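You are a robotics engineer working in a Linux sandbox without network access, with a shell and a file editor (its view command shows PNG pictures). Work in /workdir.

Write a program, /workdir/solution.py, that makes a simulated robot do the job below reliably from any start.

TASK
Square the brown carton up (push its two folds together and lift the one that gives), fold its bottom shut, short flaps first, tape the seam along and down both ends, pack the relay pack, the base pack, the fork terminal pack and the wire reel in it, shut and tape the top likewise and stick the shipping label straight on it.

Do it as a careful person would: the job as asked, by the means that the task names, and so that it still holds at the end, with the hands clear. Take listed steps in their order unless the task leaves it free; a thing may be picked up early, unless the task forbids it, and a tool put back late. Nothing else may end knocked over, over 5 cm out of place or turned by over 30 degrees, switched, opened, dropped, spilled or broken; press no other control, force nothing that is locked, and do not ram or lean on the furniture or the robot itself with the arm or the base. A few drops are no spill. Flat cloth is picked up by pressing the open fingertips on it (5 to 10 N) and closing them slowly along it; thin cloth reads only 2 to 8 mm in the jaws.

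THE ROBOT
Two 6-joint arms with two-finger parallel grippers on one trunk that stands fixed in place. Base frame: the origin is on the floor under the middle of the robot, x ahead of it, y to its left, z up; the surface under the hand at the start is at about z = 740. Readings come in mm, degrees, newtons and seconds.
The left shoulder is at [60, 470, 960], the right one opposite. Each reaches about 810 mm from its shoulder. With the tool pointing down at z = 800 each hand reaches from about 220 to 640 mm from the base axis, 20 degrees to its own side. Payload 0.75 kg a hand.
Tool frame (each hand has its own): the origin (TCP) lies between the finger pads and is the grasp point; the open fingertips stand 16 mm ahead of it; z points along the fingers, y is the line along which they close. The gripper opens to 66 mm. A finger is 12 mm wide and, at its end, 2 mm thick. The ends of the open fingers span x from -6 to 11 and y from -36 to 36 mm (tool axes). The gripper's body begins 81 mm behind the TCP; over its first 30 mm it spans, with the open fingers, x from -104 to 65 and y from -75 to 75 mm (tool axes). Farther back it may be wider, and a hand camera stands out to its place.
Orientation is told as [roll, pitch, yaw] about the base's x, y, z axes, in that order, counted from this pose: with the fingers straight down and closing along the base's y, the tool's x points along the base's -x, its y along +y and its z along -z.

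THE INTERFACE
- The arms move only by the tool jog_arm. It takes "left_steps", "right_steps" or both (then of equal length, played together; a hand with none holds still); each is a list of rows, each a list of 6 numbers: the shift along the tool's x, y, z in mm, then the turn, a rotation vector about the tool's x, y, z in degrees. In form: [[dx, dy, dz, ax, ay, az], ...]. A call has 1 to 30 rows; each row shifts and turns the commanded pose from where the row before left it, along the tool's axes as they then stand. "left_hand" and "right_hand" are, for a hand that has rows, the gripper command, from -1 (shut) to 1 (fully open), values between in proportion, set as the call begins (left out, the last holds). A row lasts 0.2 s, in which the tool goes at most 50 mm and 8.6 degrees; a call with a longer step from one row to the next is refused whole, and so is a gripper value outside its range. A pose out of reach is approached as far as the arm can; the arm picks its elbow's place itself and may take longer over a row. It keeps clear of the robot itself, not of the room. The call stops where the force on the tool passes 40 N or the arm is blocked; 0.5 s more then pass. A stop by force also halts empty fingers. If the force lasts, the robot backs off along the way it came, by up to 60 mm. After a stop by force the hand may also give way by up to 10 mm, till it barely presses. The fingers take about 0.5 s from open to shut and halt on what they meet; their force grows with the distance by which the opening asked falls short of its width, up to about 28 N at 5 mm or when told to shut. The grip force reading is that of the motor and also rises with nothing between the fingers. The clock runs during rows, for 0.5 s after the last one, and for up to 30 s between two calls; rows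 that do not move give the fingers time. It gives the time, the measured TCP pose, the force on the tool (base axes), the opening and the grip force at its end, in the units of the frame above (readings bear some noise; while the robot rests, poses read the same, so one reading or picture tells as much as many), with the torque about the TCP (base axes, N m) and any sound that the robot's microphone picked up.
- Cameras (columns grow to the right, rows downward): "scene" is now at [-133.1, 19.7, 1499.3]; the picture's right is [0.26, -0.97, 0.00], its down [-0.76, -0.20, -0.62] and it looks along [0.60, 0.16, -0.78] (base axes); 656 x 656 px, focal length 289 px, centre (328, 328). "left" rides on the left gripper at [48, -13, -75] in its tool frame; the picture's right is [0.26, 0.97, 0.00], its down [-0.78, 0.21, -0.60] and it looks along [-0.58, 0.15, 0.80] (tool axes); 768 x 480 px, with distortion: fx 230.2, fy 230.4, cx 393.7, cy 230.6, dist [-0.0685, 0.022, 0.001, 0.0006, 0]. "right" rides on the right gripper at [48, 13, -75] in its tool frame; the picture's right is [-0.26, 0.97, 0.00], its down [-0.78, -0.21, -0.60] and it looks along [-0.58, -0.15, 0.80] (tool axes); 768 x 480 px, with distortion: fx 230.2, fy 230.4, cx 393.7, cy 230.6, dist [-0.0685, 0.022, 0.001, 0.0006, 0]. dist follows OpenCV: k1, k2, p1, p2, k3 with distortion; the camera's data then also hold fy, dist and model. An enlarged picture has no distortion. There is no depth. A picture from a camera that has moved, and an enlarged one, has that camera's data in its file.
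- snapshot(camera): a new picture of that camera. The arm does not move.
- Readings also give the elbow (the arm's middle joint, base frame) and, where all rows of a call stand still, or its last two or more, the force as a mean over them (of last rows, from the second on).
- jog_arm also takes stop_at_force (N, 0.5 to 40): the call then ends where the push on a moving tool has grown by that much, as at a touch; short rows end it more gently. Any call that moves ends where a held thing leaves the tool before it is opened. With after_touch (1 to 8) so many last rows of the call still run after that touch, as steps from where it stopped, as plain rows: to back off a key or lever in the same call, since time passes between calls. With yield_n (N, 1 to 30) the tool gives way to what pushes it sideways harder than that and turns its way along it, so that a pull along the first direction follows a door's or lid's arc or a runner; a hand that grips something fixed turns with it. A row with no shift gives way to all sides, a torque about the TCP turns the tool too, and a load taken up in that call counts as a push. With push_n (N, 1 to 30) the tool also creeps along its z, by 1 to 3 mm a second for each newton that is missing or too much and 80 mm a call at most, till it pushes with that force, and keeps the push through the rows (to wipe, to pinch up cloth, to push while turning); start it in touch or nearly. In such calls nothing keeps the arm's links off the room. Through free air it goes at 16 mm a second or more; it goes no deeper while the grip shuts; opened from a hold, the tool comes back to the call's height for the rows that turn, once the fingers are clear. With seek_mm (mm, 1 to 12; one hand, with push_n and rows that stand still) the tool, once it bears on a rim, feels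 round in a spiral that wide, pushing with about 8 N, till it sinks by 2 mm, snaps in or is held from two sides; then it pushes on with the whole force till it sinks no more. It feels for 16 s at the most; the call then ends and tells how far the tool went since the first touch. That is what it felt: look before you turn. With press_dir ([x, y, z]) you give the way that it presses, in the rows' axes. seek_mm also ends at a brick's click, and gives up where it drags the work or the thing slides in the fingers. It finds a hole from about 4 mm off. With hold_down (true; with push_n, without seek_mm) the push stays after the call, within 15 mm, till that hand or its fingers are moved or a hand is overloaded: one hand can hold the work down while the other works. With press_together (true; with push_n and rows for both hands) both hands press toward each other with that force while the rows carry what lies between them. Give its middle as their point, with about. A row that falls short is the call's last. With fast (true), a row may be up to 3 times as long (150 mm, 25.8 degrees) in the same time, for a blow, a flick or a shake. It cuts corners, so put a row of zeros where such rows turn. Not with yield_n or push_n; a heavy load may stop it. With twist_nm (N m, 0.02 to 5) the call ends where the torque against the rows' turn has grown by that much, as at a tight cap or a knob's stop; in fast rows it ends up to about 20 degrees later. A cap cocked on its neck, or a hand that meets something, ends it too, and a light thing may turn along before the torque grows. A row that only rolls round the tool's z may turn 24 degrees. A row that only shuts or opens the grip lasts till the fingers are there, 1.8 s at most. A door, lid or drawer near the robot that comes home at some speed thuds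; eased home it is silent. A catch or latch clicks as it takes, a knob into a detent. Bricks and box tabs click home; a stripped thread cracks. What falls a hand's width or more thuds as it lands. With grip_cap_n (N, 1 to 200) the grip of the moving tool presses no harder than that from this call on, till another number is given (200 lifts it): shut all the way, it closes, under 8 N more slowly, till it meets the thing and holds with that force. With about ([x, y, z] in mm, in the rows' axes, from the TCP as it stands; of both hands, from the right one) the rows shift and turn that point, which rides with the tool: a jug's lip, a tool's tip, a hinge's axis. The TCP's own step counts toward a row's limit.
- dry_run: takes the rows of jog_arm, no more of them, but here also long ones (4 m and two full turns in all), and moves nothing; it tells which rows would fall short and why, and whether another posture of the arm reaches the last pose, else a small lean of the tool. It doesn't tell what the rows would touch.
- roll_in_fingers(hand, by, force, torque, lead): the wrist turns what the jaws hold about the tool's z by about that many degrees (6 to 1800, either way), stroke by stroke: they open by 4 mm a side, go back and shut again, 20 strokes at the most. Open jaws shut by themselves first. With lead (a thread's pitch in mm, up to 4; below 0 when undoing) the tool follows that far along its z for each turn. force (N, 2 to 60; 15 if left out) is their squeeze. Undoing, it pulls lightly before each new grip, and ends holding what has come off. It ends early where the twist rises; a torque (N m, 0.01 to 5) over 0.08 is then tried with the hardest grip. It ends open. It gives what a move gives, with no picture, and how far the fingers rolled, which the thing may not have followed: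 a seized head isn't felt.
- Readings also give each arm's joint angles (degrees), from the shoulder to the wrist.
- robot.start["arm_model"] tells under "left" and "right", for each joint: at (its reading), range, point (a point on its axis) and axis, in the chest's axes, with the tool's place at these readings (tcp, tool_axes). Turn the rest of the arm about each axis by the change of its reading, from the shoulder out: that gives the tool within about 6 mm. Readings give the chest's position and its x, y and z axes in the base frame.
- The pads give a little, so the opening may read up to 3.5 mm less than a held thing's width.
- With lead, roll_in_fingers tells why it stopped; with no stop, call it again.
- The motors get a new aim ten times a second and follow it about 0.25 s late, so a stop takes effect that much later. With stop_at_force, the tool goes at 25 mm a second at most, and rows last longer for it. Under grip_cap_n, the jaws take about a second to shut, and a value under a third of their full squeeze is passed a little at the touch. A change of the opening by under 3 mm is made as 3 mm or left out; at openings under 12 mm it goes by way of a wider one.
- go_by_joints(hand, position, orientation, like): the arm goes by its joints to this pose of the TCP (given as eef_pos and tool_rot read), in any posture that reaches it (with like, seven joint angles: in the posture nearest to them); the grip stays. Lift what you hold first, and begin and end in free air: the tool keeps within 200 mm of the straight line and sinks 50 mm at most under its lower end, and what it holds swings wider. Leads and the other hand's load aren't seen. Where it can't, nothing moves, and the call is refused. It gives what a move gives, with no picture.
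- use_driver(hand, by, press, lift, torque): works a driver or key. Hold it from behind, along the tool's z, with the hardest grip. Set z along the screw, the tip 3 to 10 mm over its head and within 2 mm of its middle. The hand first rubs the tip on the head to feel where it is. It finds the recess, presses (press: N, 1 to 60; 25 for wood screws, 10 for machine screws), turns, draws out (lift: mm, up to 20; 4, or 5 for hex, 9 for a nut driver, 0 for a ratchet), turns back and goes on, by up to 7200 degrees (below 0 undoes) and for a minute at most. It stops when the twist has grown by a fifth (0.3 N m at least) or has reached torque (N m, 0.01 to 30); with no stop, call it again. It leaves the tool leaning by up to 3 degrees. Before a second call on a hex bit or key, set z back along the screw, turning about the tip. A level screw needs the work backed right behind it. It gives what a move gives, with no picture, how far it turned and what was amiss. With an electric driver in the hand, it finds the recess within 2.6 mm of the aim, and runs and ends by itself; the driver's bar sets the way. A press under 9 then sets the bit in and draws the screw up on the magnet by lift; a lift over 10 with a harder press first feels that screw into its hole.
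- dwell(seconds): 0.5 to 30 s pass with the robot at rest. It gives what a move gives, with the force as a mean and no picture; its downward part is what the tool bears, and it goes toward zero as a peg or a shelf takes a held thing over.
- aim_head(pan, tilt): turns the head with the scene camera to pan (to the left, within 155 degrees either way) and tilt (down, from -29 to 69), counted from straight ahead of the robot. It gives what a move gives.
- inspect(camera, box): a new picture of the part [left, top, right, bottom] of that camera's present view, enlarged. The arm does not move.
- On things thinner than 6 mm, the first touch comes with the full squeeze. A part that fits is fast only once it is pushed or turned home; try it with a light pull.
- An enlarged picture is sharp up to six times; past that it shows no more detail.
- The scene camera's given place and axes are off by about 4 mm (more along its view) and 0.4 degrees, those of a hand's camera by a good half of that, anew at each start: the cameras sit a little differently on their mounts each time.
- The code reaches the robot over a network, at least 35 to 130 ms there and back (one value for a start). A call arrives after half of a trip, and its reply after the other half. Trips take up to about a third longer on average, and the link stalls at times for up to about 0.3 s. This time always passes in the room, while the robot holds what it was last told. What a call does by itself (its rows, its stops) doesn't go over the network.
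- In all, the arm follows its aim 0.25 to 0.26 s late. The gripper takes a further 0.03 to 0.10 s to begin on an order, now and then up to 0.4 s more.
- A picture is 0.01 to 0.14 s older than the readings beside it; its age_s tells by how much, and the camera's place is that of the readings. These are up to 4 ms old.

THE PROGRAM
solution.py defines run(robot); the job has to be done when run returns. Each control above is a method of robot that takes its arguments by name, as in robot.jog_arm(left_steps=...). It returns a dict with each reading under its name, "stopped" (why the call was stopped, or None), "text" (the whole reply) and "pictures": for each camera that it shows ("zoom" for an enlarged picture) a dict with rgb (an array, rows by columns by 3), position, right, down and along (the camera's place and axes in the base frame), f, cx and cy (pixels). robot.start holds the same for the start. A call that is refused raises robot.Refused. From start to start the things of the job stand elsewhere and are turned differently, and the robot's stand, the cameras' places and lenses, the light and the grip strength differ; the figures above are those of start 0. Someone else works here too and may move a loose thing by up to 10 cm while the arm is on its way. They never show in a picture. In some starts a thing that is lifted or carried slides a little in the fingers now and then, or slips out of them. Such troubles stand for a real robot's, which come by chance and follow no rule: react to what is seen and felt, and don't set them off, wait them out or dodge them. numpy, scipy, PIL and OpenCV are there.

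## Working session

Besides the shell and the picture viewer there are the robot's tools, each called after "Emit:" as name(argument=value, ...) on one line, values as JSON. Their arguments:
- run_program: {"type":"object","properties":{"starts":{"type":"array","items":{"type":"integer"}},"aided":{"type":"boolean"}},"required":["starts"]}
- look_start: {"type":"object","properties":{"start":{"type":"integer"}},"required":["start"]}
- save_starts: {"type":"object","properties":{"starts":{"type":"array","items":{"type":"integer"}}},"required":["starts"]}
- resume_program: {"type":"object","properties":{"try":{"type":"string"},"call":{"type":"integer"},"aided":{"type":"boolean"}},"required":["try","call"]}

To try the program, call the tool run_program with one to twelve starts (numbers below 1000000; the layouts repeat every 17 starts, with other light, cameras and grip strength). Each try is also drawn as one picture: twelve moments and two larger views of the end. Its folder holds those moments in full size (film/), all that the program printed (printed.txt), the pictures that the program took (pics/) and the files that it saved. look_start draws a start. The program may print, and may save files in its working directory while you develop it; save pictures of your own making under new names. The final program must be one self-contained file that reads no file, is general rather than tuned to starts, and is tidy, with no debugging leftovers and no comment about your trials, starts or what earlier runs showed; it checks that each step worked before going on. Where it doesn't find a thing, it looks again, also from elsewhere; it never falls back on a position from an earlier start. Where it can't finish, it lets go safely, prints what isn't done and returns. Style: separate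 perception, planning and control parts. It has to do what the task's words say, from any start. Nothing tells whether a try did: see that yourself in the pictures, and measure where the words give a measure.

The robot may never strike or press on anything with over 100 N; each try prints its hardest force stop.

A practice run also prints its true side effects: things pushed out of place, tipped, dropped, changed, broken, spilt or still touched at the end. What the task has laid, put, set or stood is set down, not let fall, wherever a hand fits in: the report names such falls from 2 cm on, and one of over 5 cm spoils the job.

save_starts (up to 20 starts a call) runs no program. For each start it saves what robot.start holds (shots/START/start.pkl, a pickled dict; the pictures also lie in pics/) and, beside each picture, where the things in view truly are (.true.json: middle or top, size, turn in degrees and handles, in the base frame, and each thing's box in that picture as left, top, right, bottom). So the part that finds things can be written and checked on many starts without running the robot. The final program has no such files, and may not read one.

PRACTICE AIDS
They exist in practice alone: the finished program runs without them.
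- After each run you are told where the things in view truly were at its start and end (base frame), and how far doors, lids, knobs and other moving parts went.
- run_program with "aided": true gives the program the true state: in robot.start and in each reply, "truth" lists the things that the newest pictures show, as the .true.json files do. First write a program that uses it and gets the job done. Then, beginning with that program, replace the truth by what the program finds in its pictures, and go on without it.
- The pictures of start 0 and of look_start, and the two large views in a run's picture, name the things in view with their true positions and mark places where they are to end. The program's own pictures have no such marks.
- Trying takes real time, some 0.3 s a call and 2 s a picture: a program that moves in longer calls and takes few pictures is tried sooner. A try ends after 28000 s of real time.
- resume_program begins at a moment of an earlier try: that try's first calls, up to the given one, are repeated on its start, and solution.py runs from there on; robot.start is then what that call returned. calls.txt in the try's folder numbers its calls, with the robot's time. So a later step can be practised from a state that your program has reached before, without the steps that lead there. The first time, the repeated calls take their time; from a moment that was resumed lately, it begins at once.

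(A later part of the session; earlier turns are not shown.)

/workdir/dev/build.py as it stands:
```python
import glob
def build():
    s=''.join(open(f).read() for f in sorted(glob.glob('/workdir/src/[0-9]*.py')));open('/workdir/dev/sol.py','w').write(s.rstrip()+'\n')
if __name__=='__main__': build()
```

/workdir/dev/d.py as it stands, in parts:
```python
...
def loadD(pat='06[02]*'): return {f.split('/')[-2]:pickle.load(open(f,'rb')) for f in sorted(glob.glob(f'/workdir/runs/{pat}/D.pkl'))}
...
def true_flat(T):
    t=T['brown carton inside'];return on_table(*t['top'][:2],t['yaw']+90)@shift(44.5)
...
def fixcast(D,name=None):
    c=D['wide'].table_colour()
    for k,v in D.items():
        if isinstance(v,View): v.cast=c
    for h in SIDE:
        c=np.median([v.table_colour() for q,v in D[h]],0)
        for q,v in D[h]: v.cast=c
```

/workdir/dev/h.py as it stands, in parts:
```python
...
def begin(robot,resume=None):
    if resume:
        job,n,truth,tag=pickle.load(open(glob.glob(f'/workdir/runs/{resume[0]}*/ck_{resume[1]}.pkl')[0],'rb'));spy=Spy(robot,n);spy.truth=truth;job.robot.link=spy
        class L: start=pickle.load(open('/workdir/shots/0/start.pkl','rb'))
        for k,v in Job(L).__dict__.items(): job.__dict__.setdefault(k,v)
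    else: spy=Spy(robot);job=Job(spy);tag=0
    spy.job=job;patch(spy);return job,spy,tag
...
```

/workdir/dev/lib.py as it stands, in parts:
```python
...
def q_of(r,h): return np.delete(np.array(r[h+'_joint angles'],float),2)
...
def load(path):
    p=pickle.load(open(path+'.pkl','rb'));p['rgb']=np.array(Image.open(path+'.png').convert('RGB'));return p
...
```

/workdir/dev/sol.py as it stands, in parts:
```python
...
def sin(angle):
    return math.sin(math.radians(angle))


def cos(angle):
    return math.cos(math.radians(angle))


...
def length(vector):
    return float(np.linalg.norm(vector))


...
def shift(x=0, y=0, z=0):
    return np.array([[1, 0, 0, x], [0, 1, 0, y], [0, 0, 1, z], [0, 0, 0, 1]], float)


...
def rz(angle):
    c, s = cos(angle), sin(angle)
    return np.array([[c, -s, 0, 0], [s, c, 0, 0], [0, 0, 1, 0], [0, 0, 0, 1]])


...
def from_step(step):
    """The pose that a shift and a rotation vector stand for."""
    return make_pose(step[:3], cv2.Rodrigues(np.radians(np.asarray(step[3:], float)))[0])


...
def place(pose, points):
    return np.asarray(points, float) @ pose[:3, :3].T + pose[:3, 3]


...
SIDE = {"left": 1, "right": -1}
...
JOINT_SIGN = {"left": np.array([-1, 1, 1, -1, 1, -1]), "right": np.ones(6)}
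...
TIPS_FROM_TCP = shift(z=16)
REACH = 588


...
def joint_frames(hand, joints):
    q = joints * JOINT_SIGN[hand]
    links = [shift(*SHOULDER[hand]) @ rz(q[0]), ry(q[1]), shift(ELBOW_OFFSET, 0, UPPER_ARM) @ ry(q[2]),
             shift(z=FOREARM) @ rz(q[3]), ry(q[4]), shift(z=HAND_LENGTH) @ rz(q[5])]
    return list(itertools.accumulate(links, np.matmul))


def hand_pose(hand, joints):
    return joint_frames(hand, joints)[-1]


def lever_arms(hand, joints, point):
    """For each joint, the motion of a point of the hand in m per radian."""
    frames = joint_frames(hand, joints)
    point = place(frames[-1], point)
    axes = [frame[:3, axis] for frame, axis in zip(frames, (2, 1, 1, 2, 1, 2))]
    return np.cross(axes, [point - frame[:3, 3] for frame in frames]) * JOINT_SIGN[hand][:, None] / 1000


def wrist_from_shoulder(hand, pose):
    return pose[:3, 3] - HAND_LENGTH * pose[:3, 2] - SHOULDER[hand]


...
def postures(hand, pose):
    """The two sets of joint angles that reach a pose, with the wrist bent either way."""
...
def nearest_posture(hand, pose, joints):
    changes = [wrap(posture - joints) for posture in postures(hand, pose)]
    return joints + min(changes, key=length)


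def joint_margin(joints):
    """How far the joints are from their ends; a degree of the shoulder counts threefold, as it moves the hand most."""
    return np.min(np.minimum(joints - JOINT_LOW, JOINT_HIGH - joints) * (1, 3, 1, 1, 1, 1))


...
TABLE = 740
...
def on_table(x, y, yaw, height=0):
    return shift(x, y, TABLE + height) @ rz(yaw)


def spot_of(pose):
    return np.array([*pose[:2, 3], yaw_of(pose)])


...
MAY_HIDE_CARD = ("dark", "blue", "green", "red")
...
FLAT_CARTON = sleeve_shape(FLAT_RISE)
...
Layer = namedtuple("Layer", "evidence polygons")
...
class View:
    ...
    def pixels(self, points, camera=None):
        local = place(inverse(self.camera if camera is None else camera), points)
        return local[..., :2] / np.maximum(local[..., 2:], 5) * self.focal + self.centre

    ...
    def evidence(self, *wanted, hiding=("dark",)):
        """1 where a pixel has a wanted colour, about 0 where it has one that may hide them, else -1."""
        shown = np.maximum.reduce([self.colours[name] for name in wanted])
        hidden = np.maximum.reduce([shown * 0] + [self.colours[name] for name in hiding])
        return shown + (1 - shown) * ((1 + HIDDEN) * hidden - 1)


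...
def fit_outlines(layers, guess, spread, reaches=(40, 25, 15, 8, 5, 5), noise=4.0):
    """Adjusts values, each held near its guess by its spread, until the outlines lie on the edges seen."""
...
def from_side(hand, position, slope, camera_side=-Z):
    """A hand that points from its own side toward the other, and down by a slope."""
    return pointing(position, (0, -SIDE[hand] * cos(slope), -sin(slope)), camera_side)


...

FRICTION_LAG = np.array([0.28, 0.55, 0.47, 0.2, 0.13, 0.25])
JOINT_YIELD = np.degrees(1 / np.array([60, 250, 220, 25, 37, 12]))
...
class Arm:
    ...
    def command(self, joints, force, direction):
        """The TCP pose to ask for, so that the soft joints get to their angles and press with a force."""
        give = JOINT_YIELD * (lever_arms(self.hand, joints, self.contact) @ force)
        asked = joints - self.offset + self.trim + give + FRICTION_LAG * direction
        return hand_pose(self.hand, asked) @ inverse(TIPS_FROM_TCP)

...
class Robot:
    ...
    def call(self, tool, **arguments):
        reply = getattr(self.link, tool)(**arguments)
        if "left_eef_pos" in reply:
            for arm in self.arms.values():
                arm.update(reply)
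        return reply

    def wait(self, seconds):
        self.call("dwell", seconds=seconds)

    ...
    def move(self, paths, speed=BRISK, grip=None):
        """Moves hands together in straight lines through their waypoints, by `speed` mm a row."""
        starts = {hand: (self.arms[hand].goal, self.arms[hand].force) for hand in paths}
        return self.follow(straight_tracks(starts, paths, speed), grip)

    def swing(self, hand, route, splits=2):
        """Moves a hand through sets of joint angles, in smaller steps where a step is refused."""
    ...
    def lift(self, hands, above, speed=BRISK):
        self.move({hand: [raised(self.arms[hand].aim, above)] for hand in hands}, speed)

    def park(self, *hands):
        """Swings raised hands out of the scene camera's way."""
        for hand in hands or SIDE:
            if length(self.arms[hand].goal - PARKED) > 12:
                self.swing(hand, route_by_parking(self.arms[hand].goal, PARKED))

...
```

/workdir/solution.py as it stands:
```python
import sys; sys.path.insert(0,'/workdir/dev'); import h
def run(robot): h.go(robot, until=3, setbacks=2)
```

```bash
cd /workdir; sed -n '/checkpoint 81 1/,$p' runs/063_start10/log.txt | cut -c1-230 | awk 'NR<20 || NR>62'
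```

```text
== checkpoint 81 1
== checkpoint 81 1
82 t109 insp find_item:1246  
   fit green pack [346.6 291.8 103.8] 1.00 1.00
84 t122 jog_ take_item:1254  l[343 295  80] o66 C[475 -16 742] y-96 t0 lw=2
85 t123 jog_ take_item:1255  l[346 293  83] o66 C[475 -16 742] y-96 t0 lw=2
86 t124 jog_ take_item:1255  l[345 293  83] o66 C[475 -16 742] y-96 t0 lw=2
87 t126 jog_ take_item:1255  l[346 292  84] o66 C[475 -16 742] y-96 t0 lw=2
88 t126 insp find_item:1246  
   fit green pack [346.9 291.8 103.3] 0.84 1.00
89 t129 jog_ take_item:1258  l[346 291  11] o66 C[475 -16 742] y-96 t0 lw=2
90 t133 jog_ take_item:1259  l[346 291  11] o51 C[475 -16 742] y-96 t0 lw=2
91 t136 jog_ make_room:1276  l[319 317  27] o51 C[475 -16 742] y-96 t0 lw=2
92 t138 jog_ make_room:1277  l[320 317  10] o51 C[475 -16 742] y-96 t0 lw=2
93 t140 jog_ make_room:1278  l[320 317  10] o66 C[475 -16 742] y-96 t0 lw=2
94 t142 jog_ make_room:1279  l[319 317 131] o66 C[475 -16 742] y-96 t0 lw=2
95 t142 insp find_item:1246  
   fit green pack [320.1 316.4  -0.2] 0.83 1.00
== checkpoint 95 1
134 t224 insp find_item:1246  
   fit blue pack [402.6 380.8  -0.1] 0.70 0.86
== checkpoint 134 1
137 t230 insp find_item:1246  
   fit blue pack [402.6 380.8  -0.1] 0.70 0.86
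138 t230 insp find_item:1246  
   fit green pack [320.2 316.6  -0.2] 0.81 1.00
139 t230 insp find_item:1246  
   fit red pack [312.9 411.5   0.1] 0.77 1.00
140 t230 insp find_item:1246  
   fit reel [489.4 349.4   0.2] 1.00 1.00
== checkpoint 140 2
== checkpoint 140 2
141 t230 insp draw_carton_in:1288  
   fit lying carton [471.4 -19.3  -6.6   1.8] 0.97 1.00
143 t236 jog_ draw_carton_in:1295  r[454 -99  19] o66 C[475 -16 742] y-96 t0 kw=2 lw=2
144 t242 jog_ draw_carton_in:1296  r[355 -91  19] o66 C[384 -17 742] y-101 t0 kw=2 lw=2
145 t244 jog_ draw_carton_in:1297  r[358 -90 139] o66 C[384 -17 742] y-101 t0 kw=2 lw=2
== checkpoint 145 2
146 t244 insp draw_carton_in:1288  
   fit lying carton [380.4 -20.1 -11.6   1.7] 0.70 0.93
148 t248 jog_ draw_carton_in:1295  r[360 -99  22] o66 C[384 -17 742] y-101 t0 kw=2 lw=2
149 t252 jog_ draw_carton_in:1296  r[356 -90  20] o66 C[377  -6 742] y-95 t0 kw=2 lw=2
150 t254 jog_ draw_carton_in:1297  r[358 -89 140] o66 C[377  -6 742] y-95 t0 kw=2 lw=2
== checkpoint 150 2
151 t254 insp draw_carton_in:1288  
   fit lying carton [373.5  -9.   -5.    1.7] 0.70 0.96
153 t258 jog_ draw_carton_in:1295  r[361 -89  22] o66 C[377  -6 742] y-95 t0 kw=2 lw=2
154 t261 jog_ draw_carton_in:1296  r[355 -91  19] o66 C[372  -6 742] y-93 t0 kw=2 lw=2
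155 t264 jog_ draw_carton_in:1297  r[358 -89 139] o66 C[372  -6 742] y-93 t0 kw=2 lw=2
== checkpoint 155 2
156 t264 insp draw_carton_in:1288  
   fit lying carton [368.1  -9.1  -3.3   1.8] 0.72 0.96
== checkpoint 156 3
== checkpoint 156 3
157 t264 insp square_up:1303  
   fit lying carton [368.1  -9.   -3.3   1.9] 0.71 0.95
160 t270 jog_ lift_fold:1324  l[372 132  36] o40 r[ 345 -294   38] o40 C[372  -6 742] y-93 t0 kw=2 lw=2
161 t274 jog_ lift_fold:1325  l[374 130   5] o39 r[ 348 -293    6] o40 C[372  -6 742] y-93 t0 kw=2 lw=2 stopped in row 15 (left hand): the force on the tool passed its limit at 40 N (the readings are from after the stop); the comm
SETBACK a hand met something in its way
162 t275 jog_ back_off:1208  l[375 130   5] o59 C[372  -6 742] y-93 t0 kw=2 lw=2
163 t280 jog_ back_off:1208  l[374 147 292] o59 C[372  -6 742] y-93 t0 kw=2
166 t284 jog_ back_off:1208  r[ 342 -293    6] o58 C[372  -6 742] y-93 t0 kw=2
167 t289 jog_ back_off:1208  r[ 346 -307  294] o60 C[372  -6 742] y-93 t0 kw=2
== checkpoint 169 3
170 t292 insp square_up:1303  
   fit lying carton [368.1  -9.   -3.3   1.9] 0.76 0.96
173 t298 jog_ lift_fold:1324  l[372 131  36] o40 r[ 345 -295   40] o40 C[372  -6 742] y-93 t0 kw=2 lw=2
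174 t302 jog_ lift_fold:1325  l[374 131   5] o39 r[ 348 -294    5] o39 C[372  -6 742] y-93 t0 kw=2 lw=2 stopped in row 15 (left hand): the force on the tool passed its limit at 40 N (the readings are from after the stop); the comm
SETBACK a hand met something in its way
```

View /workdir/runs/063_start10/film.png

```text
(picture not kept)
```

```bash
cd /workdir; cat runs/022_*/solution.py | head -50; ls runs/063_start10; head -c 600 runs/063_start10/calls.txt; ls runs/*/log.pkl | tr '\n' ' '
```

```text
import sys; sys.path.insert(0,'/workdir/dev')
from lib import *
def run(robot):
    b=resumed(robot,'009',34)
    try:
        C=CF(b);K=C@T((0,-13,77))
        def two(K,back,tilt,lean=0):
            return {h:K@T((-100,s*111,0),rx(lean)@ry(tilt-90)@DOWN)@T((0,0,-back)) for h,s in (('left',1),('right',-1))}
        go=lambda L,**kw:go2(b,L,**kw)
        for h in HANDS: goj(b,h,T((0,0,150))@b.at(h))
        for h in HANDS: M=two(T((0,0,120))@K,60,40,10)[h];goj(b,h,M,ik(h,M)[0])
        go([two(T((0,0,10))@K,50,25,10)],grip={'left':45,'right':45},v=12)
        go([two(K,0,25,10)],v=8);b.move(grip={'left':0,'right':0},wait=3)
        go([two(T((410,-20,870),ry(25)),0,25,5),two(T((370,-30,905),ry(60)),0,25),two(T((350,-30,890),ry(90)),0,25)],v=10,w=5)
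        go([two(T((350,-30,862),ry(90)),0,25)],v=6,tag='down')
        b.move(grip={'left':40,'right':40},wait=3);go([two(T((350,-30,862),ry(90)),60,10)]);b.zoom(A(370,-30,880),450,'a0');b.carton()
        S=SF(b);print(S[:3,3],rpy(T(R=S[:3,:3]@DOWN)))
        def sh(a,r,tilt):
            return {h:S@tip((s*(110-r*cs(a)[1]),0,172+r*cs(a)[0]),axes((-s*cs(tilt)[0],0,-cs(tilt)[1]),x=(0,0,-1))) for h,s in (('left',1),('right',-1))}
        go([sh(-20,120,45),sh(-35,55,40)],grip={'left':0,'right':0})
        go([sh(a,45,40+a*.1) for a in range(0,91,15)],v=8,tag='90');b.zoom(A(370,-30,880),450,'a1')
        go([sh(a,45,50) for a in (105,120)],v=6,tag='120')
        go([sh(a,45,55) for a in (135,150)],v=6,tag='150');b.zoom(A(370,-30,880),450,'a2')
        go([sh(a,45,50) for a in (110,60,0)]+[sh(-45,120,45)],v=12);b.zoom(A(370,-30,880),450,'a3');b.carton()
    finally: b.save()
calls.txt
ck_0.pkl
ck_110.pkl
ck_121.pkl
ck_134.pkl
ck_140.pkl
ck_145.pkl
ck_150.pkl
ck_155.pkl
ck_156.pkl
ck_169.pkl
ck_81.pkl
ck_95.pkl
film
film.png
log.txt
pics
printed.txt
solution.py
v
1 1.4 s jog_arm
2 2.8 s go_by_joints
3 3.9 s go_by_joints
4 5.9 s go_by_joints
5 7.4 s go_by_joints
6 8.6 s aim_head
7 8.6 s snapshot
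8 8.7 s snapshot
9 8.7 s snapshot
10 8.8 s inspect
11 9.3 s inspect
12 9.7 s inspect
13 12.5 s go_by_joints
14 13.5 s dwell
15 13.6 s inspect
16 16.9 s go_by_joints
17 18.0 s dwell
18 18.0 s inspect
19 20.9 s go_by_joints
20 21.9 s dwell
21 22.0 s inspect
22 23.5 s go_by_joints
23 28.0 s go_by_joints
24 29.8 s go_by_joints
25 30.8 s dwell
26 30.9 s inspect
27 35.3 s go_by_joints
28 36.4 s dwell
29 36.4 s inspect
30 38.2 s go_by_joints
31 44.6 s go_by_joints
32 4runs/003_start16/log.pkl runs/004_start15/log.pkl runs/005_start15/log.pkl runs/006_start10/log.pkl runs/007_start10/log.pkl runs/007_start3/log.pkl runs/008_start10/log.pkl runs/009_start10/log.pkl runs/010_start10/log.pkl runs/011_start10/log.pkl runs/012_start3/log.pkl runs/013_start10/log.pkl runs/014_start10/log.pkl runs/015_start10/log.pkl runs/016_start10/log.pkl runs/017_start10/log.pkl runs/018_start15/log.pkl runs/019_start10/log.pkl runs/020_start10/log.pkl runs/021_start10/log.pkl runs/022_start10/log.pkl runs/023_start10/log.pkl runs/024_start10/log.pkl runs/025_start10/log.pkl runs/026_start10/log.pkl runs/027_start10/log.pkl runs/028_start10/log.pkl runs/029_start10/log.pkl runs/030_start10/log.pkl runs/031_start10/log.pkl runs/032_start10/log.pkl runs/033_start10/log.pkl runs/034_start10/log.pkl runs/035_start10/log.pkl runs/036_start10/log.pkl runs/037_start10/log.pkl runs/038_start10/log.pkl runs/039_start10/log.pkl runs/040_start10/log.pkl runs/041_start10/log.pkl runs/042_start10/log.pkl runs/043_start10/log.pkl runs/044_start10/log.pkl runs/045_start10/log.pkl runs/046_start10/log.pkl runs/047_start10/log.pkl runs/048_start10/log.pkl runs/049_start10/log.pkl runs/050_start10/log.pkl runs/051_start10/log.pkl runs/052_start10/log.pkl runs/053_start10/log.pkl runs/054_start10/log.pkl runs/055_start10/log.pkl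 runs/056_start10/log.pkl runs/057_start10/log.pkl runs/058_start10/log.pkl runs/058_start25/log.pkl runs/058_start3/log.pkl runs/059_start10/log.pkl runs/059_start20/log.pkl 
```

```bash
cd /workdir/dev; cat > t1.py <<'E'
from d import *
import lib
for f in ['003_start16','004_start15','007_start10','007_start3','058_start10','058_start25','058_start3','059_start20']:
    L=pickle.load(open(f'/workdir/runs/{f}/log.pkl','rb'))
    for h in SIDE:
        E=[];G=[];Dn=[];prev=None;dz=[]
        for e in L:
            r=e['r']
            if h+'_joint angles' not in r or 'cmd' not in e or r.get('stopped'): continue
            q=lib.q_of(r,h);C=e['cmd'][h]@TIPS_FROM_TCP
            if C[2,3]<830: continue
            try: qc=nearest_posture(h,C,q)
            except Exception: continue
            if abs(qc-q).max()>4 or abs(q[4])<15: continue
            if prev is not None and length(qc-prev)>3:
                E.append(q-qc);G.append(lever_arms(h,q,(0,0,-130))[:,2]);Dn.append(np.clip((qc-prev)/1.,-1,1));dz.append((hand_pose(h,q)-C)[2,3])
            prev=qc
        if len(E)<7: continue
        E,G,Dn=map(np.array,(E,G,Dn));o=''
        for j in (1,2,3,4):
            A=np.c_[G[:,j],Dn[:,j]];c=np.linalg.lstsq(A,E[:,j],rcond=None)[0];o+=f' | j{j} {c[0]/JOINT_YIELD[j]:5.1f}N fr{c[1]:5.2f} s{np.std(E[:,j]-A@c):.2f}'
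        print(f,h[0],len(E),o,f'dz{np.mean(dz):.1f}')
E
python3 t1.py
```

```text
007_start10 l 25  | j1  -5.7N fr-0.44 s0.35 | j2   0.9N fr-0.35 s0.39 | j3   0.5N fr-0.22 s0.45 | j4  -4.8N fr-0.22 s0.39 dz-4.7
007_start3 l 29  | j1  -5.9N fr-0.57 s0.32 | j2   2.7N fr-0.47 s0.37 | j3   2.9N fr-0.27 s0.39 | j4  -1.9N fr-0.03 s0.36 dz-3.7
058_start10 l 34  | j1  -1.2N fr-0.41 s0.17 | j2  -1.1N fr-0.45 s0.25 | j3   1.3N fr-0.21 s0.29 | j4  -0.6N fr-0.20 s0.18 dz-0.7
058_start10 r 33  | j1   2.8N fr-0.49 s0.31 | j2  -6.8N fr-0.44 s0.31 | j3  -0.1N fr-0.26 s0.36 | j4   2.0N fr-0.19 s0.26 dz-1.5
058_start25 l 34  | j1   3.3N fr-0.36 s0.26 | j2  -5.6N fr-0.51 s0.27 | j3  -5.6N fr-0.18 s0.50 | j4  -0.2N fr-0.21 s0.23 dz-0.7
058_start25 r 33  | j1  -4.0N fr-0.56 s0.31 | j2   0.5N fr-0.45 s0.29 | j3  -1.2N fr-0.13 s0.24 | j4  -0.5N fr-0.15 s0.24 dz-2.3
058_start3 l 34  | j1   0.2N fr-0.41 s0.25 | j2  -4.1N fr-0.61 s0.28 | j3  -4.2N fr-0.18 s0.47 | j4  -1.0N fr-0.13 s0.25 dz-1.5
058_start3 r 33  | j1  -1.6N fr-0.39 s0.28 | j2  -3.1N fr-0.43 s0.36 | j3   0.1N fr-0.30 s0.38 | j4   1.1N fr-0.16 s0.24 dz-2.5
059_start20 l 44  | j1  -2.1N fr-0.60 s0.23 | j2  -2.0N fr-0.50 s0.24 | j3  -0.0N fr-0.21 s0.33 | j4  -2.0N fr-0.14 s0.24 dz-2.7
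059_start20 r 44  | j1  -1.6N fr-0.55 s0.22 | j2  -3.3N fr-0.44 s0.19 | j3  -1.7N fr-0.19 s0.33 | j4   1.3N fr-0.09 s0.18 dz-2.7
```

```bash
cd /workdir; cat > solution.py <<'E'
import sys; sys.path.insert(0,'/workdir/dev')
from h import *
def run(robot):
    job,spy,_=begin(robot,('063',140));R=job.robot;a=R.arms['right']
    def show(t): print(t,(a.pose-a.aim)[:3,3],np.round(a.joints-a.goal,2).tolist(),(a.tcp-a.sent)[:3,3])
    P=from_side('right',(460,-95,880),75);q=postures('right',P)[0]
    R.swing('right',[q]);show('goj')
    R.wait(1);show('wait')
    R.call('jog_arm',right_steps=[[0]*6]*3);show('zero')
    for d in (30,-30):
        R.move({'right':[shift(z=d)@P,P]});show(f'from {d}')
    for d in (5,-5):
        R.swing('right',[q+d,q]);show(f'goj {d}')
        R.move({'right':[shift(z=30)@P,P]});show(f' from 30')
E
```

```text
(no output)
```

Emit:
resume_program(try="063_start10", call=140, aided=true)

```text
start 10: the program ran to its end; ended at 248 s after 11 calls; force stops 0; side effects: none; picture: runs/064_start10/film.png
truly, at the start (base frame, mm): brown carton middle [475.0, -16.0, 742.0], turned -96.0 degrees; relay pack middle [403.0, 147.0, 759.0], turned -83.0 degrees; brown carton inside top [430.0, -11.0, 818.0], turned -96.0 degrees; base pack middle [348.0, 294.0, 757.0], turned -166.0 degrees; fork terminal pack middle [436.0, 254.0, 755.0], turned -13.0 degrees; wire reel middle [490.0, 353.0, 758.0], turned 61.0 degrees; shipping label middle [575.0, 216.0, 815.0], turned -96.0 degrees; brown carton front bottom flap middle [386.0, -6.0, 742.0], turned to 0.0 degrees (shut 90.0, open 0.0); brown carton left bottom flap middle [394.0, 28.0, 748.0], turned to 0.0 degrees (shut 90.0, open 0.0); brown carton back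 bottom flap middle [371.0, -156.0, 751.0], turned to 0.0 degrees (shut 90.0, open 0.0); brown carton left wall middle [479.0, 19.0, 748.0], turned to 2.0 degrees (shut 90.0, open 0.0); brown carton back wall middle [459.0, -165.0, 751.0], turned to 178.0 degrees (shut 90.0, open 0.0); label feeder middle [601.0, 214.0, 777.0], turned -96.0 degrees; brown carton left top flap middle [563.0, 10.0, 748.0], turned to 0.0 degrees (shut 90.0, open 0.0); brown carton front top flap middle [563.0, -25.0, 742.0], turned to 0.0 degrees (shut 90.0, open 0.0); brown carton back top flap middle [547.0, -174.0, 751.0], turned to 0.0 degrees (shut 90.0, open 0.0)
truly, at the end (base frame, mm): brown carton middle [475.0, -16.0, 742.0], turned -96.0 degrees; relay pack middle [403.0, 382.0, 759.0], turned -90.0 degrees; brown carton inside top [430.0, -11.0, 818.0], turned -96.0 degrees; base pack middle [321.0, 319.0, 757.0], turned -90.0 degrees; fork terminal pack middle [313.0, 413.0, 755.0], turned -90.0 degrees; wire reel middle [490.0, 353.0, 758.0], turned 61.0 degrees; shipping label middle [575.0, 216.0, 815.0], turned -96.0 degrees; brown carton back wall middle [459.0, -165.0, 751.0], turned to 178.0 degrees (shut 90.0, open 0.0); brown carton back bottom flap middle [371.0, -156.0, 751.0], turned to 0.0 degrees (shut 90.0, open 0.0); brown carton back top flap middle [547.0, -174.0, 751.0], turned to 0.0 degrees (shut 90.0, open 0.0); brown carton left wall middle [479.0, 19.0, 748.0], turned to 2.0 degrees (shut 90.0, open 0.0); brown carton front bottom flap middle [386.0, -6.0, 742.0], turned to 0.0 degrees (shut 90.0, open 0.0); brown carton front top flap middle [563.0, -25.0, 742.0], turned to 0.0 degrees (shut 90.0, open 0.0); brown carton left bottom flap middle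 [394.0, 28.0, 748.0], turned to 0.0 degrees (shut 90.0, open 0.0); brown carton left top flap middle [563.0, 10.0, 748.0], turned to 0.0 degrees (shut 90.0, open 0.0); red tape gun middle [472.0, -420.0, 769.0], turned 3.0 degrees
truly, parts that move: brown carton front bottom flap turns from 90 (shut) to 0 (open) degrees: 0 at the start, 0 to 0 on the way, 0 at the end; brown carton left bottom flap turns from 90 (shut) to 0 (open) degrees: 0 at the start, 0 to 0 on the way, 0 at the end; brown carton back bottom flap turns from 90 (shut) to 0 (open) degrees: 0 at the start, 0 to 0 on the way, 0 at the end; brown carton left wall turns from 90 (shut) to 0 (open) degrees: 2 at the start, 2 to 2 on the way, 2 at the end; brown carton back wall turns from 90 (shut) to 0 (open) degrees: 178 at the start, 178 to 178 on the way, 178 at the end; brown carton left top flap turns from 90 (shut) to 0 (open) degrees: 0 at the start, 0 to 0 on the way, 0 at the end; brown carton front top flap turns from 90 (shut) to 0 (open) degrees: 0 at the start, 0 to 0 on the way, 0 at the end; brown carton back top flap turns from 90 (shut) to 0 (open) degrees: 0 at the start, 0 to 0 on the way, 0 at the end
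goj [ -5.2  -4.4 -10.4] [0.11, 0.42, 1.11, -0.37, 0.09, 0.44] [ -4.9  -4.4 -10.6]
wait [ -4.9  -4.1 -10.8] [0.11, 0.52, 1.01, -0.37, 0.09, 0.34] [ -4.5  -4.  -10.5]
zero [ -4.9  -4.1 -10.8] [0.11, 0.52, 1.01, -0.37, 0.09, 0.34] [ -4.2  -3.8 -10.6]
from 30 [ -4.3  -3.9 -11.9] [0.01, 0.92, 0.51, -0.17, 0.49, -0.26] [ -4.3  -3.2 -11.7]
from -30 [ -3.5  -3.8 -18.4] [0.01, 1.62, 0.51, -0.27, -0.01, 0.04] [ -3.4  -2.8 -18.5]
goj 5 [ -5.8  -7.  -25.1] [-0.19, 2.22, 0.71, -0.07, 0.49, 0.54] [ -5.4  -6.2 -25.4]
 from 30 [ -2.4  -3.2 -12.9] [-0.09, 1.22, 0.21, -0.07, 0.29, 0.04] [ -1.8  -3.1 -13.1]
goj -5 [-1.6  0.7 -4.8] [0.31, 0.32, 0.31, -0.37, -0.41, -0.46] [-1.5  0.7 -5. ]
 from 30 [ -4.2  -1.5 -15.3] [0.21, 1.42, 0.31, -0.17, 0.09, -0.06] [ -3.6  -1.4 -15.1]
```

```bash
cd /workdir; cat > solution.py <<'E'
import sys; sys.path.insert(0,'/workdir/dev')
from h import *
def run(robot):
    job,spy,_=begin(robot);R=job.robot;R.lift(SIDE,TABLE+260);R.park();out=[]
    for h in SIDE:
        a=R.arms[h];s=SIDE[h]
        for x,y,z,sl in ((250,330,1100,90),(250,300,900,90),(330,150,900,90),(450,100,870,80),(380,-30,870,70),(380,60,880,25),(350,-60,960,10),(330,150,1000,0),(330,60,1120,60),(350,0,1050,90)):
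            q=postures(h,from_side(h,(x,y*s,z),sl,(0,s*np.sin(np.radians(sl)),-np.cos(np.radians(sl)))) @rz(90*s))[0]
            if joint_margin(q)<8: q[5]=0
            e=[]
            for d in (3,-3):
                R.swing(h,[q+d,q]);R.wait(.5);e.append(a.joints-q)
            out.append((h,q,*e))
        R.park(h)
    pickle.dump(out,open('sag.pkl','wb'))
E
```

```text
(no output)
```

Emit:
run_program(starts=[10,3,25], aided=true)

```text
start 10: the program ran to its end; ended at 147 s after 129 calls; force stops 0; side effects: none; picture: runs/065_start10/film.png
truly, at the start (base frame, mm): brown carton middle [475.0, -16.0, 742.0], turned -96.0 degrees; relay pack middle [403.0, 147.0, 759.0], turned -83.0 degrees; brown carton inside top [430.0, -11.0, 818.0], turned -96.0 degrees; base pack middle [348.0, 294.0, 757.0], turned -166.0 degrees; fork terminal pack middle [436.0, 254.0, 755.0], turned -13.0 degrees; wire reel middle [490.0, 353.0, 758.0], turned 61.0 degrees; shipping label middle [575.0, 216.0, 815.0], turned -96.0 degrees; brown carton front bottom flap middle [386.0, -6.0, 742.0], turned to 0.0 degrees (shut 90.0, open 0.0); brown carton left bottom flap middle [394.0, 28.0, 748.0], turned to 0.0 degrees (shut 90.0, open 0.0); brown carton back bottom flap middle [371.0, -156.0, 751.0], turned to 0.0 degrees (shut 90.0, open 0.0); brown carton left wall middle [479.0, 19.0, 748.0], turned to 2.0 degrees (shut 90.0, open 0.0); brown carton back wall middle [459.0, -165.0, 751.0], turned to 178.0 degrees (shut 90.0, open 0.0); label feeder middle [601.0, 214.0, 777.0], turned -96.0 degrees; brown carton left top flap middle [563.0, 10.0, 748.0], turned to 0.0 degrees (shut 90.0, open 0.0); brown carton front top flap middle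 [563.0, -25.0, 742.0], turned to 0.0 degrees (shut 90.0, open 0.0); brown carton back top flap middle [547.0, -174.0, 751.0], turned to 0.0 degrees (shut 90.0, open 0.0)
truly, at the end (base frame, mm): brown carton middle [475.0, -16.0, 742.0], turned -96.0 degrees; relay pack middle [403.0, 147.0, 759.0], turned -83.0 degrees; brown carton inside top [430.0, -11.0, 818.0], turned -96.0 degrees; base pack middle [348.0, 294.0, 757.0], turned -166.0 degrees; fork terminal pack middle [436.0, 254.0, 755.0], turned -13.0 degrees; wire reel middle [490.0, 353.0, 758.0], turned 61.0 degrees; shipping label middle [575.0, 216.0, 815.0], turned -96.0 degrees; red tape gun middle [472.0, -420.0, 769.0], turned 3.0 degrees
truly, parts that move: brown carton front bottom flap turns from 90 (shut) to 0 (open) degrees: 0 at the start, 0 to 0 on the way, 0 at the end; brown carton left bottom flap turns from 90 (shut) to 0 (open) degrees: 0 at the start, 0 to 0 on the way, 0 at the end; brown carton back bottom flap turns from 90 (shut) to 0 (open) degrees: 0 at the start, 0 to 0 on the way, 0 at the end; brown carton left wall turns from 90 (shut) to 0 (open) degrees: 2 at the start, 2 to 2 on the way, 2 at the end; brown carton back wall turns from 90 (shut) to 0 (open) degrees: 178 at the start, 178 to 178 on the way, 178 at the end; brown carton left top flap turns from 90 (shut) to 0 (open) degrees: 0 at the start, 0 to 0 on the way, 0 at the end; brown carton front top flap turns from 90 (shut) to 0 (open) degrees: 0 at the start, 0 to 0 on the way, 0 at the end; brown carton back top flap turns from 90 (shut) to 0 (open) degrees: 0 at the start, 0 to 0 on the way, 0 at the end

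start 3: the program ran to its end; ended at 150 s after 129 calls; force stops 0; side effects: none; picture: runs/065_start3/film.png
truly, at the start (base frame, mm): brown carton middle [380.0, -163.0, 742.0], turned -78.0 degrees; relay pack middle [371.0, 99.0, 759.0], turned 137.0 degrees; brown carton inside top [336.0, -173.0, 818.0], turned -78.0 degrees; base pack middle [404.0, 235.0, 757.0], turned -19.0 degrees; fork terminal pack middle [476.0, 25.0, 755.0], turned -6.0 degrees; wire reel middle [504.0, 302.0, 758.0], turned -151.0 degrees; shipping label middle [600.0, 140.0, 815.0], turned -70.0 degrees; brown carton left bottom flap middle [289.0, -147.0, 748.0], turned to 0.0 degrees (shut 90.0, open 0.0); brown carton left wall middle [373.0, -129.0, 748.0], turned to 2.0 degrees (shut 90.0, open 0.0); brown carton front bottom flap middle [293.0, -182.0, 742.0], turned to 0.0 degrees (shut 90.0, open 0.0); brown carton left top flap middle [456.0, -111.0, 748.0], turned to 0.0 degrees (shut 90.0, open 0.0); brown carton front top flap middle [467.0, -145.0, 742.0], turned to 0.0 degrees (shut 90.0, open 0.0); brown carton back bottom flap middle [324.0, -328.0, 751.0], turned to 0.0 degrees (shut 90.0, open 0.0); brown carton back wall middle [411.0, -310.0, 751.0], turned to 178.0 degrees (shut 90.0, open 0.0); brown carton back top flap middle [498.0, -292.0, 751.0], turned to 0.0 degrees (shut 90.0, open 0.0); label feeder middle [624.0, 149.0, 777.0], turned -70.0 degrees
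truly, at the end (base frame, mm): brown carton middle [380.0, -163.0, 742.0], turned -78.0 degrees; relay pack middle [371.0, 99.0, 759.0], turned 137.0 degrees; brown carton inside top [336.0, -173.0, 818.0], turned -78.0 degrees; base pack middle [404.0, 235.0, 757.0], turned -19.0 degrees; fork terminal pack middle [476.0, 25.0, 755.0], turned -6.0 degrees; wire reel middle [504.0, 302.0, 758.0], turned -151.0 degrees; shipping label middle [600.0, 140.0, 815.0], turned -70.0 degrees; brown carton back bottom flap middle [324.0, -328.0, 751.0], turned to 0.0 degrees (shut 90.0, open 0.0); red tape gun middle [538.0, -515.0, 769.0], turned -8.0 degrees; brown carton back wall middle [411.0, -310.0, 751.0], turned to 178.0 degrees (shut 90.0, open 0.0); brown carton back top flap middle [498.0, -292.0, 751.0], turned to 0.0 degrees (shut 90.0, open 0.0)
truly, parts that move: brown carton left bottom flap turns from 90 (shut) to 0 (open) degrees: 0 at the start, 0 to 0 on the way, 0 at the end; brown carton left wall turns from 90 (shut) to 0 (open) degrees: 2 at the start, 2 to 2 on the way, 2 at the end; brown carton front bottom flap turns from 90 (shut) to 0 (open) degrees: 0 at the start, 0 to 0 on the way, 0 at the end; brown carton left top flap turns from 90 (shut) to 0 (open) degrees: 0 at the start, 0 to 0 on the way, 0 at the end; brown carton front top flap turns from 90 (shut) to 0 (open) degrees: 0 at the start, 0 to 0 on the way, 0 at the end; brown carton back bottom flap turns from 90 (shut) to 0 (open) degrees: 0 at the start, 0 to 0 on the way, 0 at the end; brown carton back wall turns from 90 (shut) to 0 (open) degrees: 178 at the start, 178 to 178 on the way, 178 at the end; brown carton back top flap turns from 90 (shut) to 0 (open) degrees: 0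 at the start, 0 to 0 on the way, 0 at the end

start 25: the program ran to its end; ended at 158 s after 129 calls; force stops 0; side effects: none; picture: runs/065_start25/film.png
truly, at the start (base frame, mm): brown carton middle [481.0, -288.0, 742.0], turned -61.0 degrees; relay pack middle [367.0, -64.0, 759.0], turned -46.0 degrees; brown carton inside top [442.0, -309.0, 818.0], turned -61.0 degrees; base pack middle [334.0, 59.0, 757.0], turned 152.0 degrees; fork terminal pack middle [491.0, -82.0, 755.0], turned -110.0 degrees; wire reel middle [426.0, 81.0, 758.0], turned -173.0 degrees; shipping label middle [606.0, -61.0, 815.0], turned -92.0 degrees; brown carton front bottom flap middle [403.0, -331.0, 742.0], turned to 0.0 degrees (shut 90.0, open 0.0); brown carton back bottom flap middle [475.0, -462.0, 751.0], turned to 0.0 degrees (shut 90.0, open 0.0); brown carton left bottom flap middle [390.0, -298.0, 748.0], turned to 0.0 degrees (shut 90.0, open 0.0); brown carton back wall middle [553.0, -419.0, 751.0], turned to 178.0 degrees (shut 90.0, open 0.0); brown carton left wall middle [464.0, -257.0, 748.0], turned to 2.0 degrees (shut 90.0, open 0.0); label feeder middle [632.0, -62.0, 777.0], turned -92.0 degrees; brown carton left top flap middle [539.0, -216.0, 748.0], turned to 0.0 degrees (shut 90.0, open 0.0); brown carton front top flap middle [559.0, -245.0, 742.0], turned to 0.0 degrees (shut 90.0, open 0.0); brown carton back top flap middle [631.0, -377.0, 751.0], turned to -0.0 degrees (shut 90.0, open 0.0)
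truly, at the end (base frame, mm): brown carton middle [481.0, -288.0, 742.0], turned -61.0 degrees; relay pack middle [367.0, -64.0, 759.0], turned -46.0 degrees; brown carton inside top [442.0, -309.0, 818.0], turned -61.0 degrees; base pack middle [334.0, 59.0, 757.0], turned 152.0 degrees; fork terminal pack middle [491.0, -82.0, 755.0], turned -110.0 degrees; wire reel middle [426.0, 81.0, 758.0], turned -173.0 degrees; shipping label middle [606.0, -61.0, 815.0], turned -92.0 degrees; brown carton back bottom flap middle [475.0, -462.0, 751.0], turned to 0.0 degrees (shut 90.0, open 0.0); brown carton front bottom flap middle [403.0, -331.0, 742.0], turned to 0.0 degrees (shut 90.0, open 0.0); red tape gun middle [510.0, -655.0, 769.0], turned 13.0 degrees; brown carton left bottom flap middle [390.0, -298.0, 748.0], turned to 0.0 degrees (shut 90.0, open 0.0); brown carton back wall middle [553.0, -419.0, 751.0], turned to 178.0 degrees (shut 90.0, open 0.0)
truly, parts that move: brown carton front bottom flap turns from 90 (shut) to 0 (open) degrees: 0 at the start, 0 to 0 on the way, 0 at the end; brown carton back bottom flap turns from 90 (shut) to 0 (open) degrees: 0 at the start, 0 to 0 on the way, 0 at the end; brown carton left bottom flap turns from 90 (shut) to 0 (open) degrees: 0 at the start, 0 to 0 on the way, 0 at the end; brown carton back wall turns from 90 (shut) to 0 (open) degrees: 178 at the start, 178 to 178 on the way, 178 at the end; brown carton left wall turns from 90 (shut) to 0 (open) degrees: 2 at the start, 2 to 2 on the way, 2 at the end; brown carton left top flap turns from 90 (shut) to 0 (open) degrees: 0 at the start, 0 to 0 on the way, 0 at the end; brown carton front top flap turns from 90 (shut) to 0 (open) degrees: 0 at the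 start, 0 to 0 on the way, 0 at the end; brown carton back top flap turns from 90 (shut) to 0 (open) degrees: -0 at the start, -0 to -0 on the way, -0 at the end
```

```bash
cd /workdir/dev; cat > t1.py <<'E'
from d import *
def tau(h,q):
    F=joint_frames(h,q);ax=[f[:3,a] for f,a in zip(F,(2,1,1,2,1,2))]
    t=np.zeros(6)
    for m,k,p in ((.8,1,(20,0,210)),(.75,2,(0,0,180)),(.8,5,(0,0,90))):
        P=place(F[k],p)
        for j in range(k+1): t[j]+=-9.8*m*np.cross(ax[j],P-F[j][:3,3])[2]/1000*JOINT_SIGN[h][j]
    return t
for f in sorted(glob.glob('/workdir/runs/*/sag.pkl')):
    L=pickle.load(open(f,'rb'))
    for h in SIDE:
        Q,A,B=(np.array([l[k] for l in L if l[0]==h]) for k in (1,2,3));Tq=np.array([tau(h,q) for q in Q]);M=(A+B)/2;Fr=(A-B)/2;o=''
        for j in (1,2,3,4):
            X_=np.c_[np.ones(len(Q)),Tq[:,j]];c=np.linalg.lstsq(X_,M[:,j],rcond=None)[0];X2=np.abs(X_);c2=np.linalg.lstsq(X2,Fr[:,j],rcond=None)[0]
            o+=f' |{j}: {c} {np.std(M[:,j]-X_@c):.2f} fr{c2}'
        print(f[-16:-8],h[0],o,Fr[:,[0,5]].mean(0))
print(np.c_[Tq[:,1:5],M[:,1:5],Fr[:,1:5]])
E
python3 t1.py
```

```text
_start10 l  |1: [0.16 0.13] 0.13 fr[0.2  0.07] |2: [0.19 0.09] 0.23 fr[ 0.69 -0.08] |3: [0.01 0.13] 0.07 fr[ 0.08 -0.05] |4: [-0.08  0.11] 0.21 fr[0.11 0.03] [0.14 0.26]
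_start10 r  |1: [0.   0.16] 0.07 fr[0.23 0.06] |2: [0.12 0.09] 0.14 fr[ 0.68 -0.09] |3: [-0.07  0.17] 0.06 fr[ 0.07 -0.01] |4: [-0.02  0.07] 0.10 fr[0.13 0.03] [0.09 0.33]
_start25 l  |1: [0.1  0.13] 0.07 fr[0.21 0.07] |2: [-0.02  0.14] 0.07 fr[0.07 0.06] |3: [-0.1   0.17] 0.11 fr[0.08 0.02] |4: [-0.01  0.14] 0.07 fr[ 0.15 -0.03] [0.13 0.26]
_start25 r  |1: [0.07 0.14] 0.09 fr[0.15 0.07] |2: [0.51 0.  ] 0.14 fr[0.4  0.01] |3: [-0.11  0.02] 0.09 fr[0.14 0.03] |4: [-0.04  0.14] 0.11 fr[0.05 0.04] [0.11 0.26]
5_start3 l  |1: [0.1  0.14] 0.08 fr[0.2  0.06] |2: [0.27 0.06] 0.11 fr[ 0.68 -0.07] |3: [-0.07  0.1 ] 0.04 fr[ 0.06 -0.  ] |4: [-0.01  0.11] 0.07 fr[0.08 0.04] [0.14 0.32]
5_start3 r  |1: [0.06 0.14] 0.08 fr[0.33 0.05] |2: [0.47 0.01] 0.12 fr[ 0.43 -0.03] |3: [-0.07  0.1 ] 0.08 fr[ 0.11 -0.03] |4: [0.03 0.17] 0.12 fr[0.07 0.05] [0.07 0.3 ]
[[ 2.24  3.61  0.    0.    0.36  0.63 -0.05 -0.14  0.45  0.25  0.05  0.25]
 [ 2.92  3.18  0.    0.    0.44  0.51 -0.   -0.1   0.4   0.35  0.1   0.1 ]
 [ 6.16  3.39  0.    0.    0.93  0.48 -0.15  0.04  0.6   0.4   0.25  0.05]
 [ 8.31  3.79 -0.3   0.25  1.23  0.69 -0.14 -0.05  0.8   0.25  0.1   0.1 ]
 [ 9.1   4.22 -0.48  0.61  1.41  0.52 -0.14  0.19  0.65  0.45  0.15 -0.2 ]
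 [ 7.38  3.6  -1.17 -1.53  1.03  0.56 -0.01 -0.33  0.7   0.3  -0.05  0.3 ]
 [ 8.55  4.55 -1.22 -1.7   1.08  0.58 -0.23 -0.3   0.65  0.35 -0.1   0.  ]
 [ 5.21  3.01 -1.3  -1.99  0.86  0.33 -0.25 -0.12  0.6   0.4   0.25  0.25]
 [ 6.63  4.49 -0.78  0.9   1.06  0.35 -0.22  0.33  0.65  0.3   0.2   0.15]
 [ 8.41  4.04  0.    0.52  1.33  0.33  0.    0.24  0.75  0.15  0.    0.05]]
```

```bash
cd /workdir; cat > dev/ed.py <<'E'
def sub(f,a,b,n=1):
    import glob
    f=glob.glob(f'/workdir/src/{f}*')[0];s=open(f).read();assert s.count(a)>=1,(f,a);assert n==0 or s.count(a)==n,(f,a,s.count(a));open(f,'w').write(s.replace(a,b))
def put(f,name,text):
    """replace a top-level def or a method"""
    import glob,re
    f=glob.glob(f'/workdir/src/{f}*')[0];s=open(f).read();m=re.search(rf'^( *)def {name}\(',s,re.M);assert m,name;ind=len(m[1])
    L=s[m.start():].split('\n');k=1
    while k<len(L) and (not L[k].strip() or len(L[k])-len(L[k].lstrip())>ind): k+=1
    while not L[k-1].strip(): k-=1
    open(f,'w').write(s[:m.start()]+text.strip('\n')+'\n'+'\n'.join(L[k:]))
def add(f,text,method=False):
    import glob
    f=glob.glob(f'/workdir/src/{f}*')[0];s=open(f).read().rstrip('\n');open(f,'w').write(s+('\n\n' if method else '\n\n\n')+text.strip('\n')+'\n\n\n')
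E
cd dev; python3 - <<'E'
from ed import *
sub('10','''def wrist_from_shoulder''','''def weight_torques(hand, joints):
    """The torque in N m that the arm's own weight puts on each joint."""
    frames = joint_frames(hand, joints)
    centres = np.array([place(frames[link], (0, 0, along)) for link, along in ((1, 210), (2, 180), (5, -126))])
    levers = [(centres[first:] - frame[:3, 3]).sum(0) for frame, first in zip(frames, (0, 0, 1, 2, 2, 2))]
    return -LINK_WEIGHT * np.cross(joint_axes(hand, frames), levers)[:, 2] / 1000


def wrist_from_shoulder''')
put('10','lever_arms','''def joint_axes(hand, frames):
    return np.array([frame[:3, axis] for frame, axis in zip(frames, (2, 1, 1, 2, 1, 2))]) * JOINT_SIGN[hand][:, None]


def lever_arms(hand, joints, point):
    """For each joint, the motion of a point of the hand in m per radian."""
    frames = joint_frames(hand, joints)
    point = place(frames[-1], point)
    return np.cross(joint_axes(hand, frames), [point - frame[:3, 3] for frame in frames]) / 1000
''')
sub('10','REACH = 588','REACH = 588\nLINK_WEIGHT = 7.8')
E
cat > t1.py <<'E'
from d import *
L=[l for f in glob.glob('/workdir/runs/*/sag.pkl') for l in pickle.load(open(f,'rb'))]
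Tq=np.array([weight_torques(l[0],l[1]) for l in L]);A,B=(np.array([l[k] for l in L]) for k in (2,3));M=(A+B)/2;Fr=(A-B)/2
for j in range(6):
    X_=np.c_[np.ones(len(L)),Tq[:,j]];c=np.linalg.lstsq(X_,M[:,j],rcond=1e-3)[0];c2=np.linalg.lstsq(abs(X_),Fr[:,j],rcond=1e-3)[0];print(j,c.round(3).tolist(),np.std(M[:,j]-X_@c).round(2),c2.round(3).tolist(),Fr[:,j].mean(),abs(Tq[:,j]).max())
D=loadD();d=list(D.values())[0];print(list(D),{k:type(v).__name__ for k,v in d.items()})
E
python3 t1.py; ls; grep -l calibrate *.py
```

```text
0 [0.004, 0.0] 0.06 [0.114, 0.0] 0.11416666666666649 0.0
1 [0.081, 0.149] 0.08 [0.221, 0.067] 0.6224999999999998 8.676181421522463
2 [0.138, 0.108] 0.14 [0.516, -0.046] 0.35916666666666675 3.9238925375577436
3 [-0.067, 0.393] 0.09 [0.09, -0.033] 0.08500000000000005 0.38122856394534654
4 [-0.024, 0.426] 0.13 [0.098, 0.088] 0.11750000000000013 0.5818700882192762
5 [-0.061, -0.0] 0.13 [0.289, 0.0] 0.2891666666666661 1.1709213300112261e-16
['060_start10', '062_start0', '062_start2', '062_start8'] {'wide': 'View', 'truth': 'dict', 'lenses': 'dict', 'mounts': 'dict', 'flat': 'View', 'items': 'View', 'gun': 'View', 'left': 'list', 'right': 'list'}
__pycache__
build.py
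cal.py
d.py
ed.py
fit0.py
fit1.py
g1.py
g2.py
h.py
k.py
lib.py
m.py
sol.py
staged.pkl
t.py
t1.py
tf.py
tp.py
ts.py
sol.py
```

```bash
cd /workdir/dev; python3 - <<'E'
from ed import *
sub('50','FRICTION_LAG = np.array([0.28, 0.55, 0.47, 0.2, 0.13, 0.25])','''FRICTION_LAG = np.array([0.2, 0.22, 0.17, 0.12, 0.11, 0.28])
LAG_PER_TORQUE = 0.067
SAG_PER_TORQUE = np.array([0, 0.161, 0.148, 0.39, 0.43, 0])''')
sub('50','''        asked = joints - self.offset + self.trim + give + FRICTION_LAG * direction
''','''        weight = weight_torques(self.hand, joints)
        lag = (FRICTION_LAG + LAG_PER_TORQUE * np.abs(weight)) * direction
        asked = joints - self.offset + self.trim + give + lag - SAG_PER_TORQUE * weight
''')
E
cat > t1.py <<'E'
from d import *
def cal2(scene, spot, sightings, mounts, ex):
    def corrected(values):
        parts = dict(zip(("scene", "left", "right"), np.reshape(values[3:21], (3, 6))))
        return ({name: mounts[name] @ from_step(step) for name, step in parts.items()},dict(zip(SIDE, np.reshape(values[21:33], (2, 6)))))
    def polygons(view, name, joints, tq, values):
        true_mounts, offsets = corrected(values)
        carrier = hand_pose(name, joints + offsets[name]+np.r_[0,values[33:37],0]*tq) if name in SIDE else np.eye(4)
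        return view.pixels(place(on_table(*values[:3]), FLAT_CARTON), carrier @ true_mounts[name])
    layers = [Layer(view.evidence("card", hiding=MAY_HIDE_CARD), functools.partial(polygons, view, name, joints, None if joints is None else weight_torques(name,joints)))
              for name, joints, view in [("scene", None, scene), *sightings]]
    spread = np.r_[np.repeat((.5, 4, 0.4, 1.8, 0.25, 1.8, 0.25, 0.8, 2.5, 0.8, 2.5), 3),np.array([.2,.2,2,2])*ex]
    return fit_outlines(layers, np.r_[spot, np.zeros(34)], spread, reaches=(90, 60, 40, 25, 15, 8, 5, 5,5),noise=2)
for k,D in loadD().items():
    fixcast(D);S=[(h,q,v) for h in SIDE for q,v in D[h]]
    spot=spot_of(true_flat(D['truth']))
    for ex in (1e-4,1):
        f=cal2(D['flat'],spot,S,D['mounts'],ex);print(k,len(S),f.values[:3]-spot,f.values[21:],round(f.agreement,3))
E
python3 t1.py
```

```text
060_start10 16 [-1.31 -1.53 -0.5 ] [ 0.67  0.35 -0.4  -1.48  0.75  0.67 -0.48 -0.33  0.19  0.24  1.75 -2.12 -0.    0.   -0.    0.  ] 0.991
060_start10 16 [-0.36 -1.82 -0.48] [ 0.6   0.77 -0.39 -1.46  0.75  0.62 -0.58  0.07  0.22  0.25  1.75 -2.22 -0.03 -0.06 -0.25 -0.08] 0.991
062_start0 12 [ 2.12 -2.68 -1.24] [ 1.39  0.54 -0.56 -1.17 -3.41  4.39 -1.34 -0.19  0.43  2.57 -0.02 -0.65  0.   -0.    0.   -0.  ] 0.972
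062_start0 12 [ 0.59 -2.16 -1.14] [ 1.41 -0.23  0.01 -1.03 -3.37  4.51 -1.18 -0.78  0.8   2.57 -0.01 -0.58  0.04 -0.04  0.41  0.42] 0.972
062_start2 12 [ 1.38 -2.35 -0.32] [ 2.06  0.73 -0.33 -2.81 -4.66  3.1   0.03 -0.02  0.18 -0.68 -0.21 -2.66  0.    0.   -0.    0.  ] 0.983
062_start2 12 [ 0.7  -0.53 -0.09] [ 2.04 -0.07 -0.39 -2.92 -4.63  3.46  0.27 -0.35 -0.32 -0.66 -0.26 -2.65  0.06  0.15 -0.15  0.17] 0.984
062_start8 12 [ 2.22  1.59 -0.11] [ 0.61  0.13 -0.15 -2.81  0.97  0.   -0.82  0.08 -0.31  3.2  -0.5  -1.76 -0.   -0.    0.    0.  ] 0.982
062_start8 12 [ 1.36  1.52 -0.1 ] [ 0.69 -0.12  0.27 -2.86  0.97  0.09 -0.65 -0.45  0.3   2.94 -0.46 -1.72 -0.02 -0.06  0.92  0.47] 0.982
```

```bash
cd /workdir; cat runs/009_*/solution.py | tail -32; grep -v '^ *!' runs/009_*/printed.txt | cut -c1-150 | head -30
```

```text
import sys; sys.path.insert(0,'/workdir/dev')
from lib import *
def run(robot):
    b=resumed(robot,'008',31)
    try:
        b.move(right=[T((-20,-40,20))@b.cmd['right'],T((-40,-160,40))@b.cmd['right'],T((-40,-260,40))@b.cmd['right']],grip={'right':50},v=8,tag='back');b.carton()
        b.move(left=T((0,80,50))@b.cmd['left']);b.carton()
        b.call('dwell',seconds=20);b.carton()
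    finally: b.save()
#33 back t94 r p[ 421.4 -243.5  919.1] e[ 0.2  2.1 -4.7] re[0.7 0.4 0.1] F[ 9.6  5.2 -1.5] o49.9  
   carton C[445.0, 16.0, 742.0] y-99.0 t0 fbf=1 ftf=0 lbf=-0 ltf=1 lw=80 rbf=-0 rtf=-0 rw=80
   carton C[445.0, 16.0, 742.0] y-99.0 t0 kw=100 lbf=-0 ltf=1 lw=80 rbf=-0 rtf=-0 rw=80
   carton C[445.0, 16.0, 742.0] y-99.0 t0 kw=100 lbf=-0 ltf=1 lw=80 rbf=-0 rtf=-0 rw=80
```

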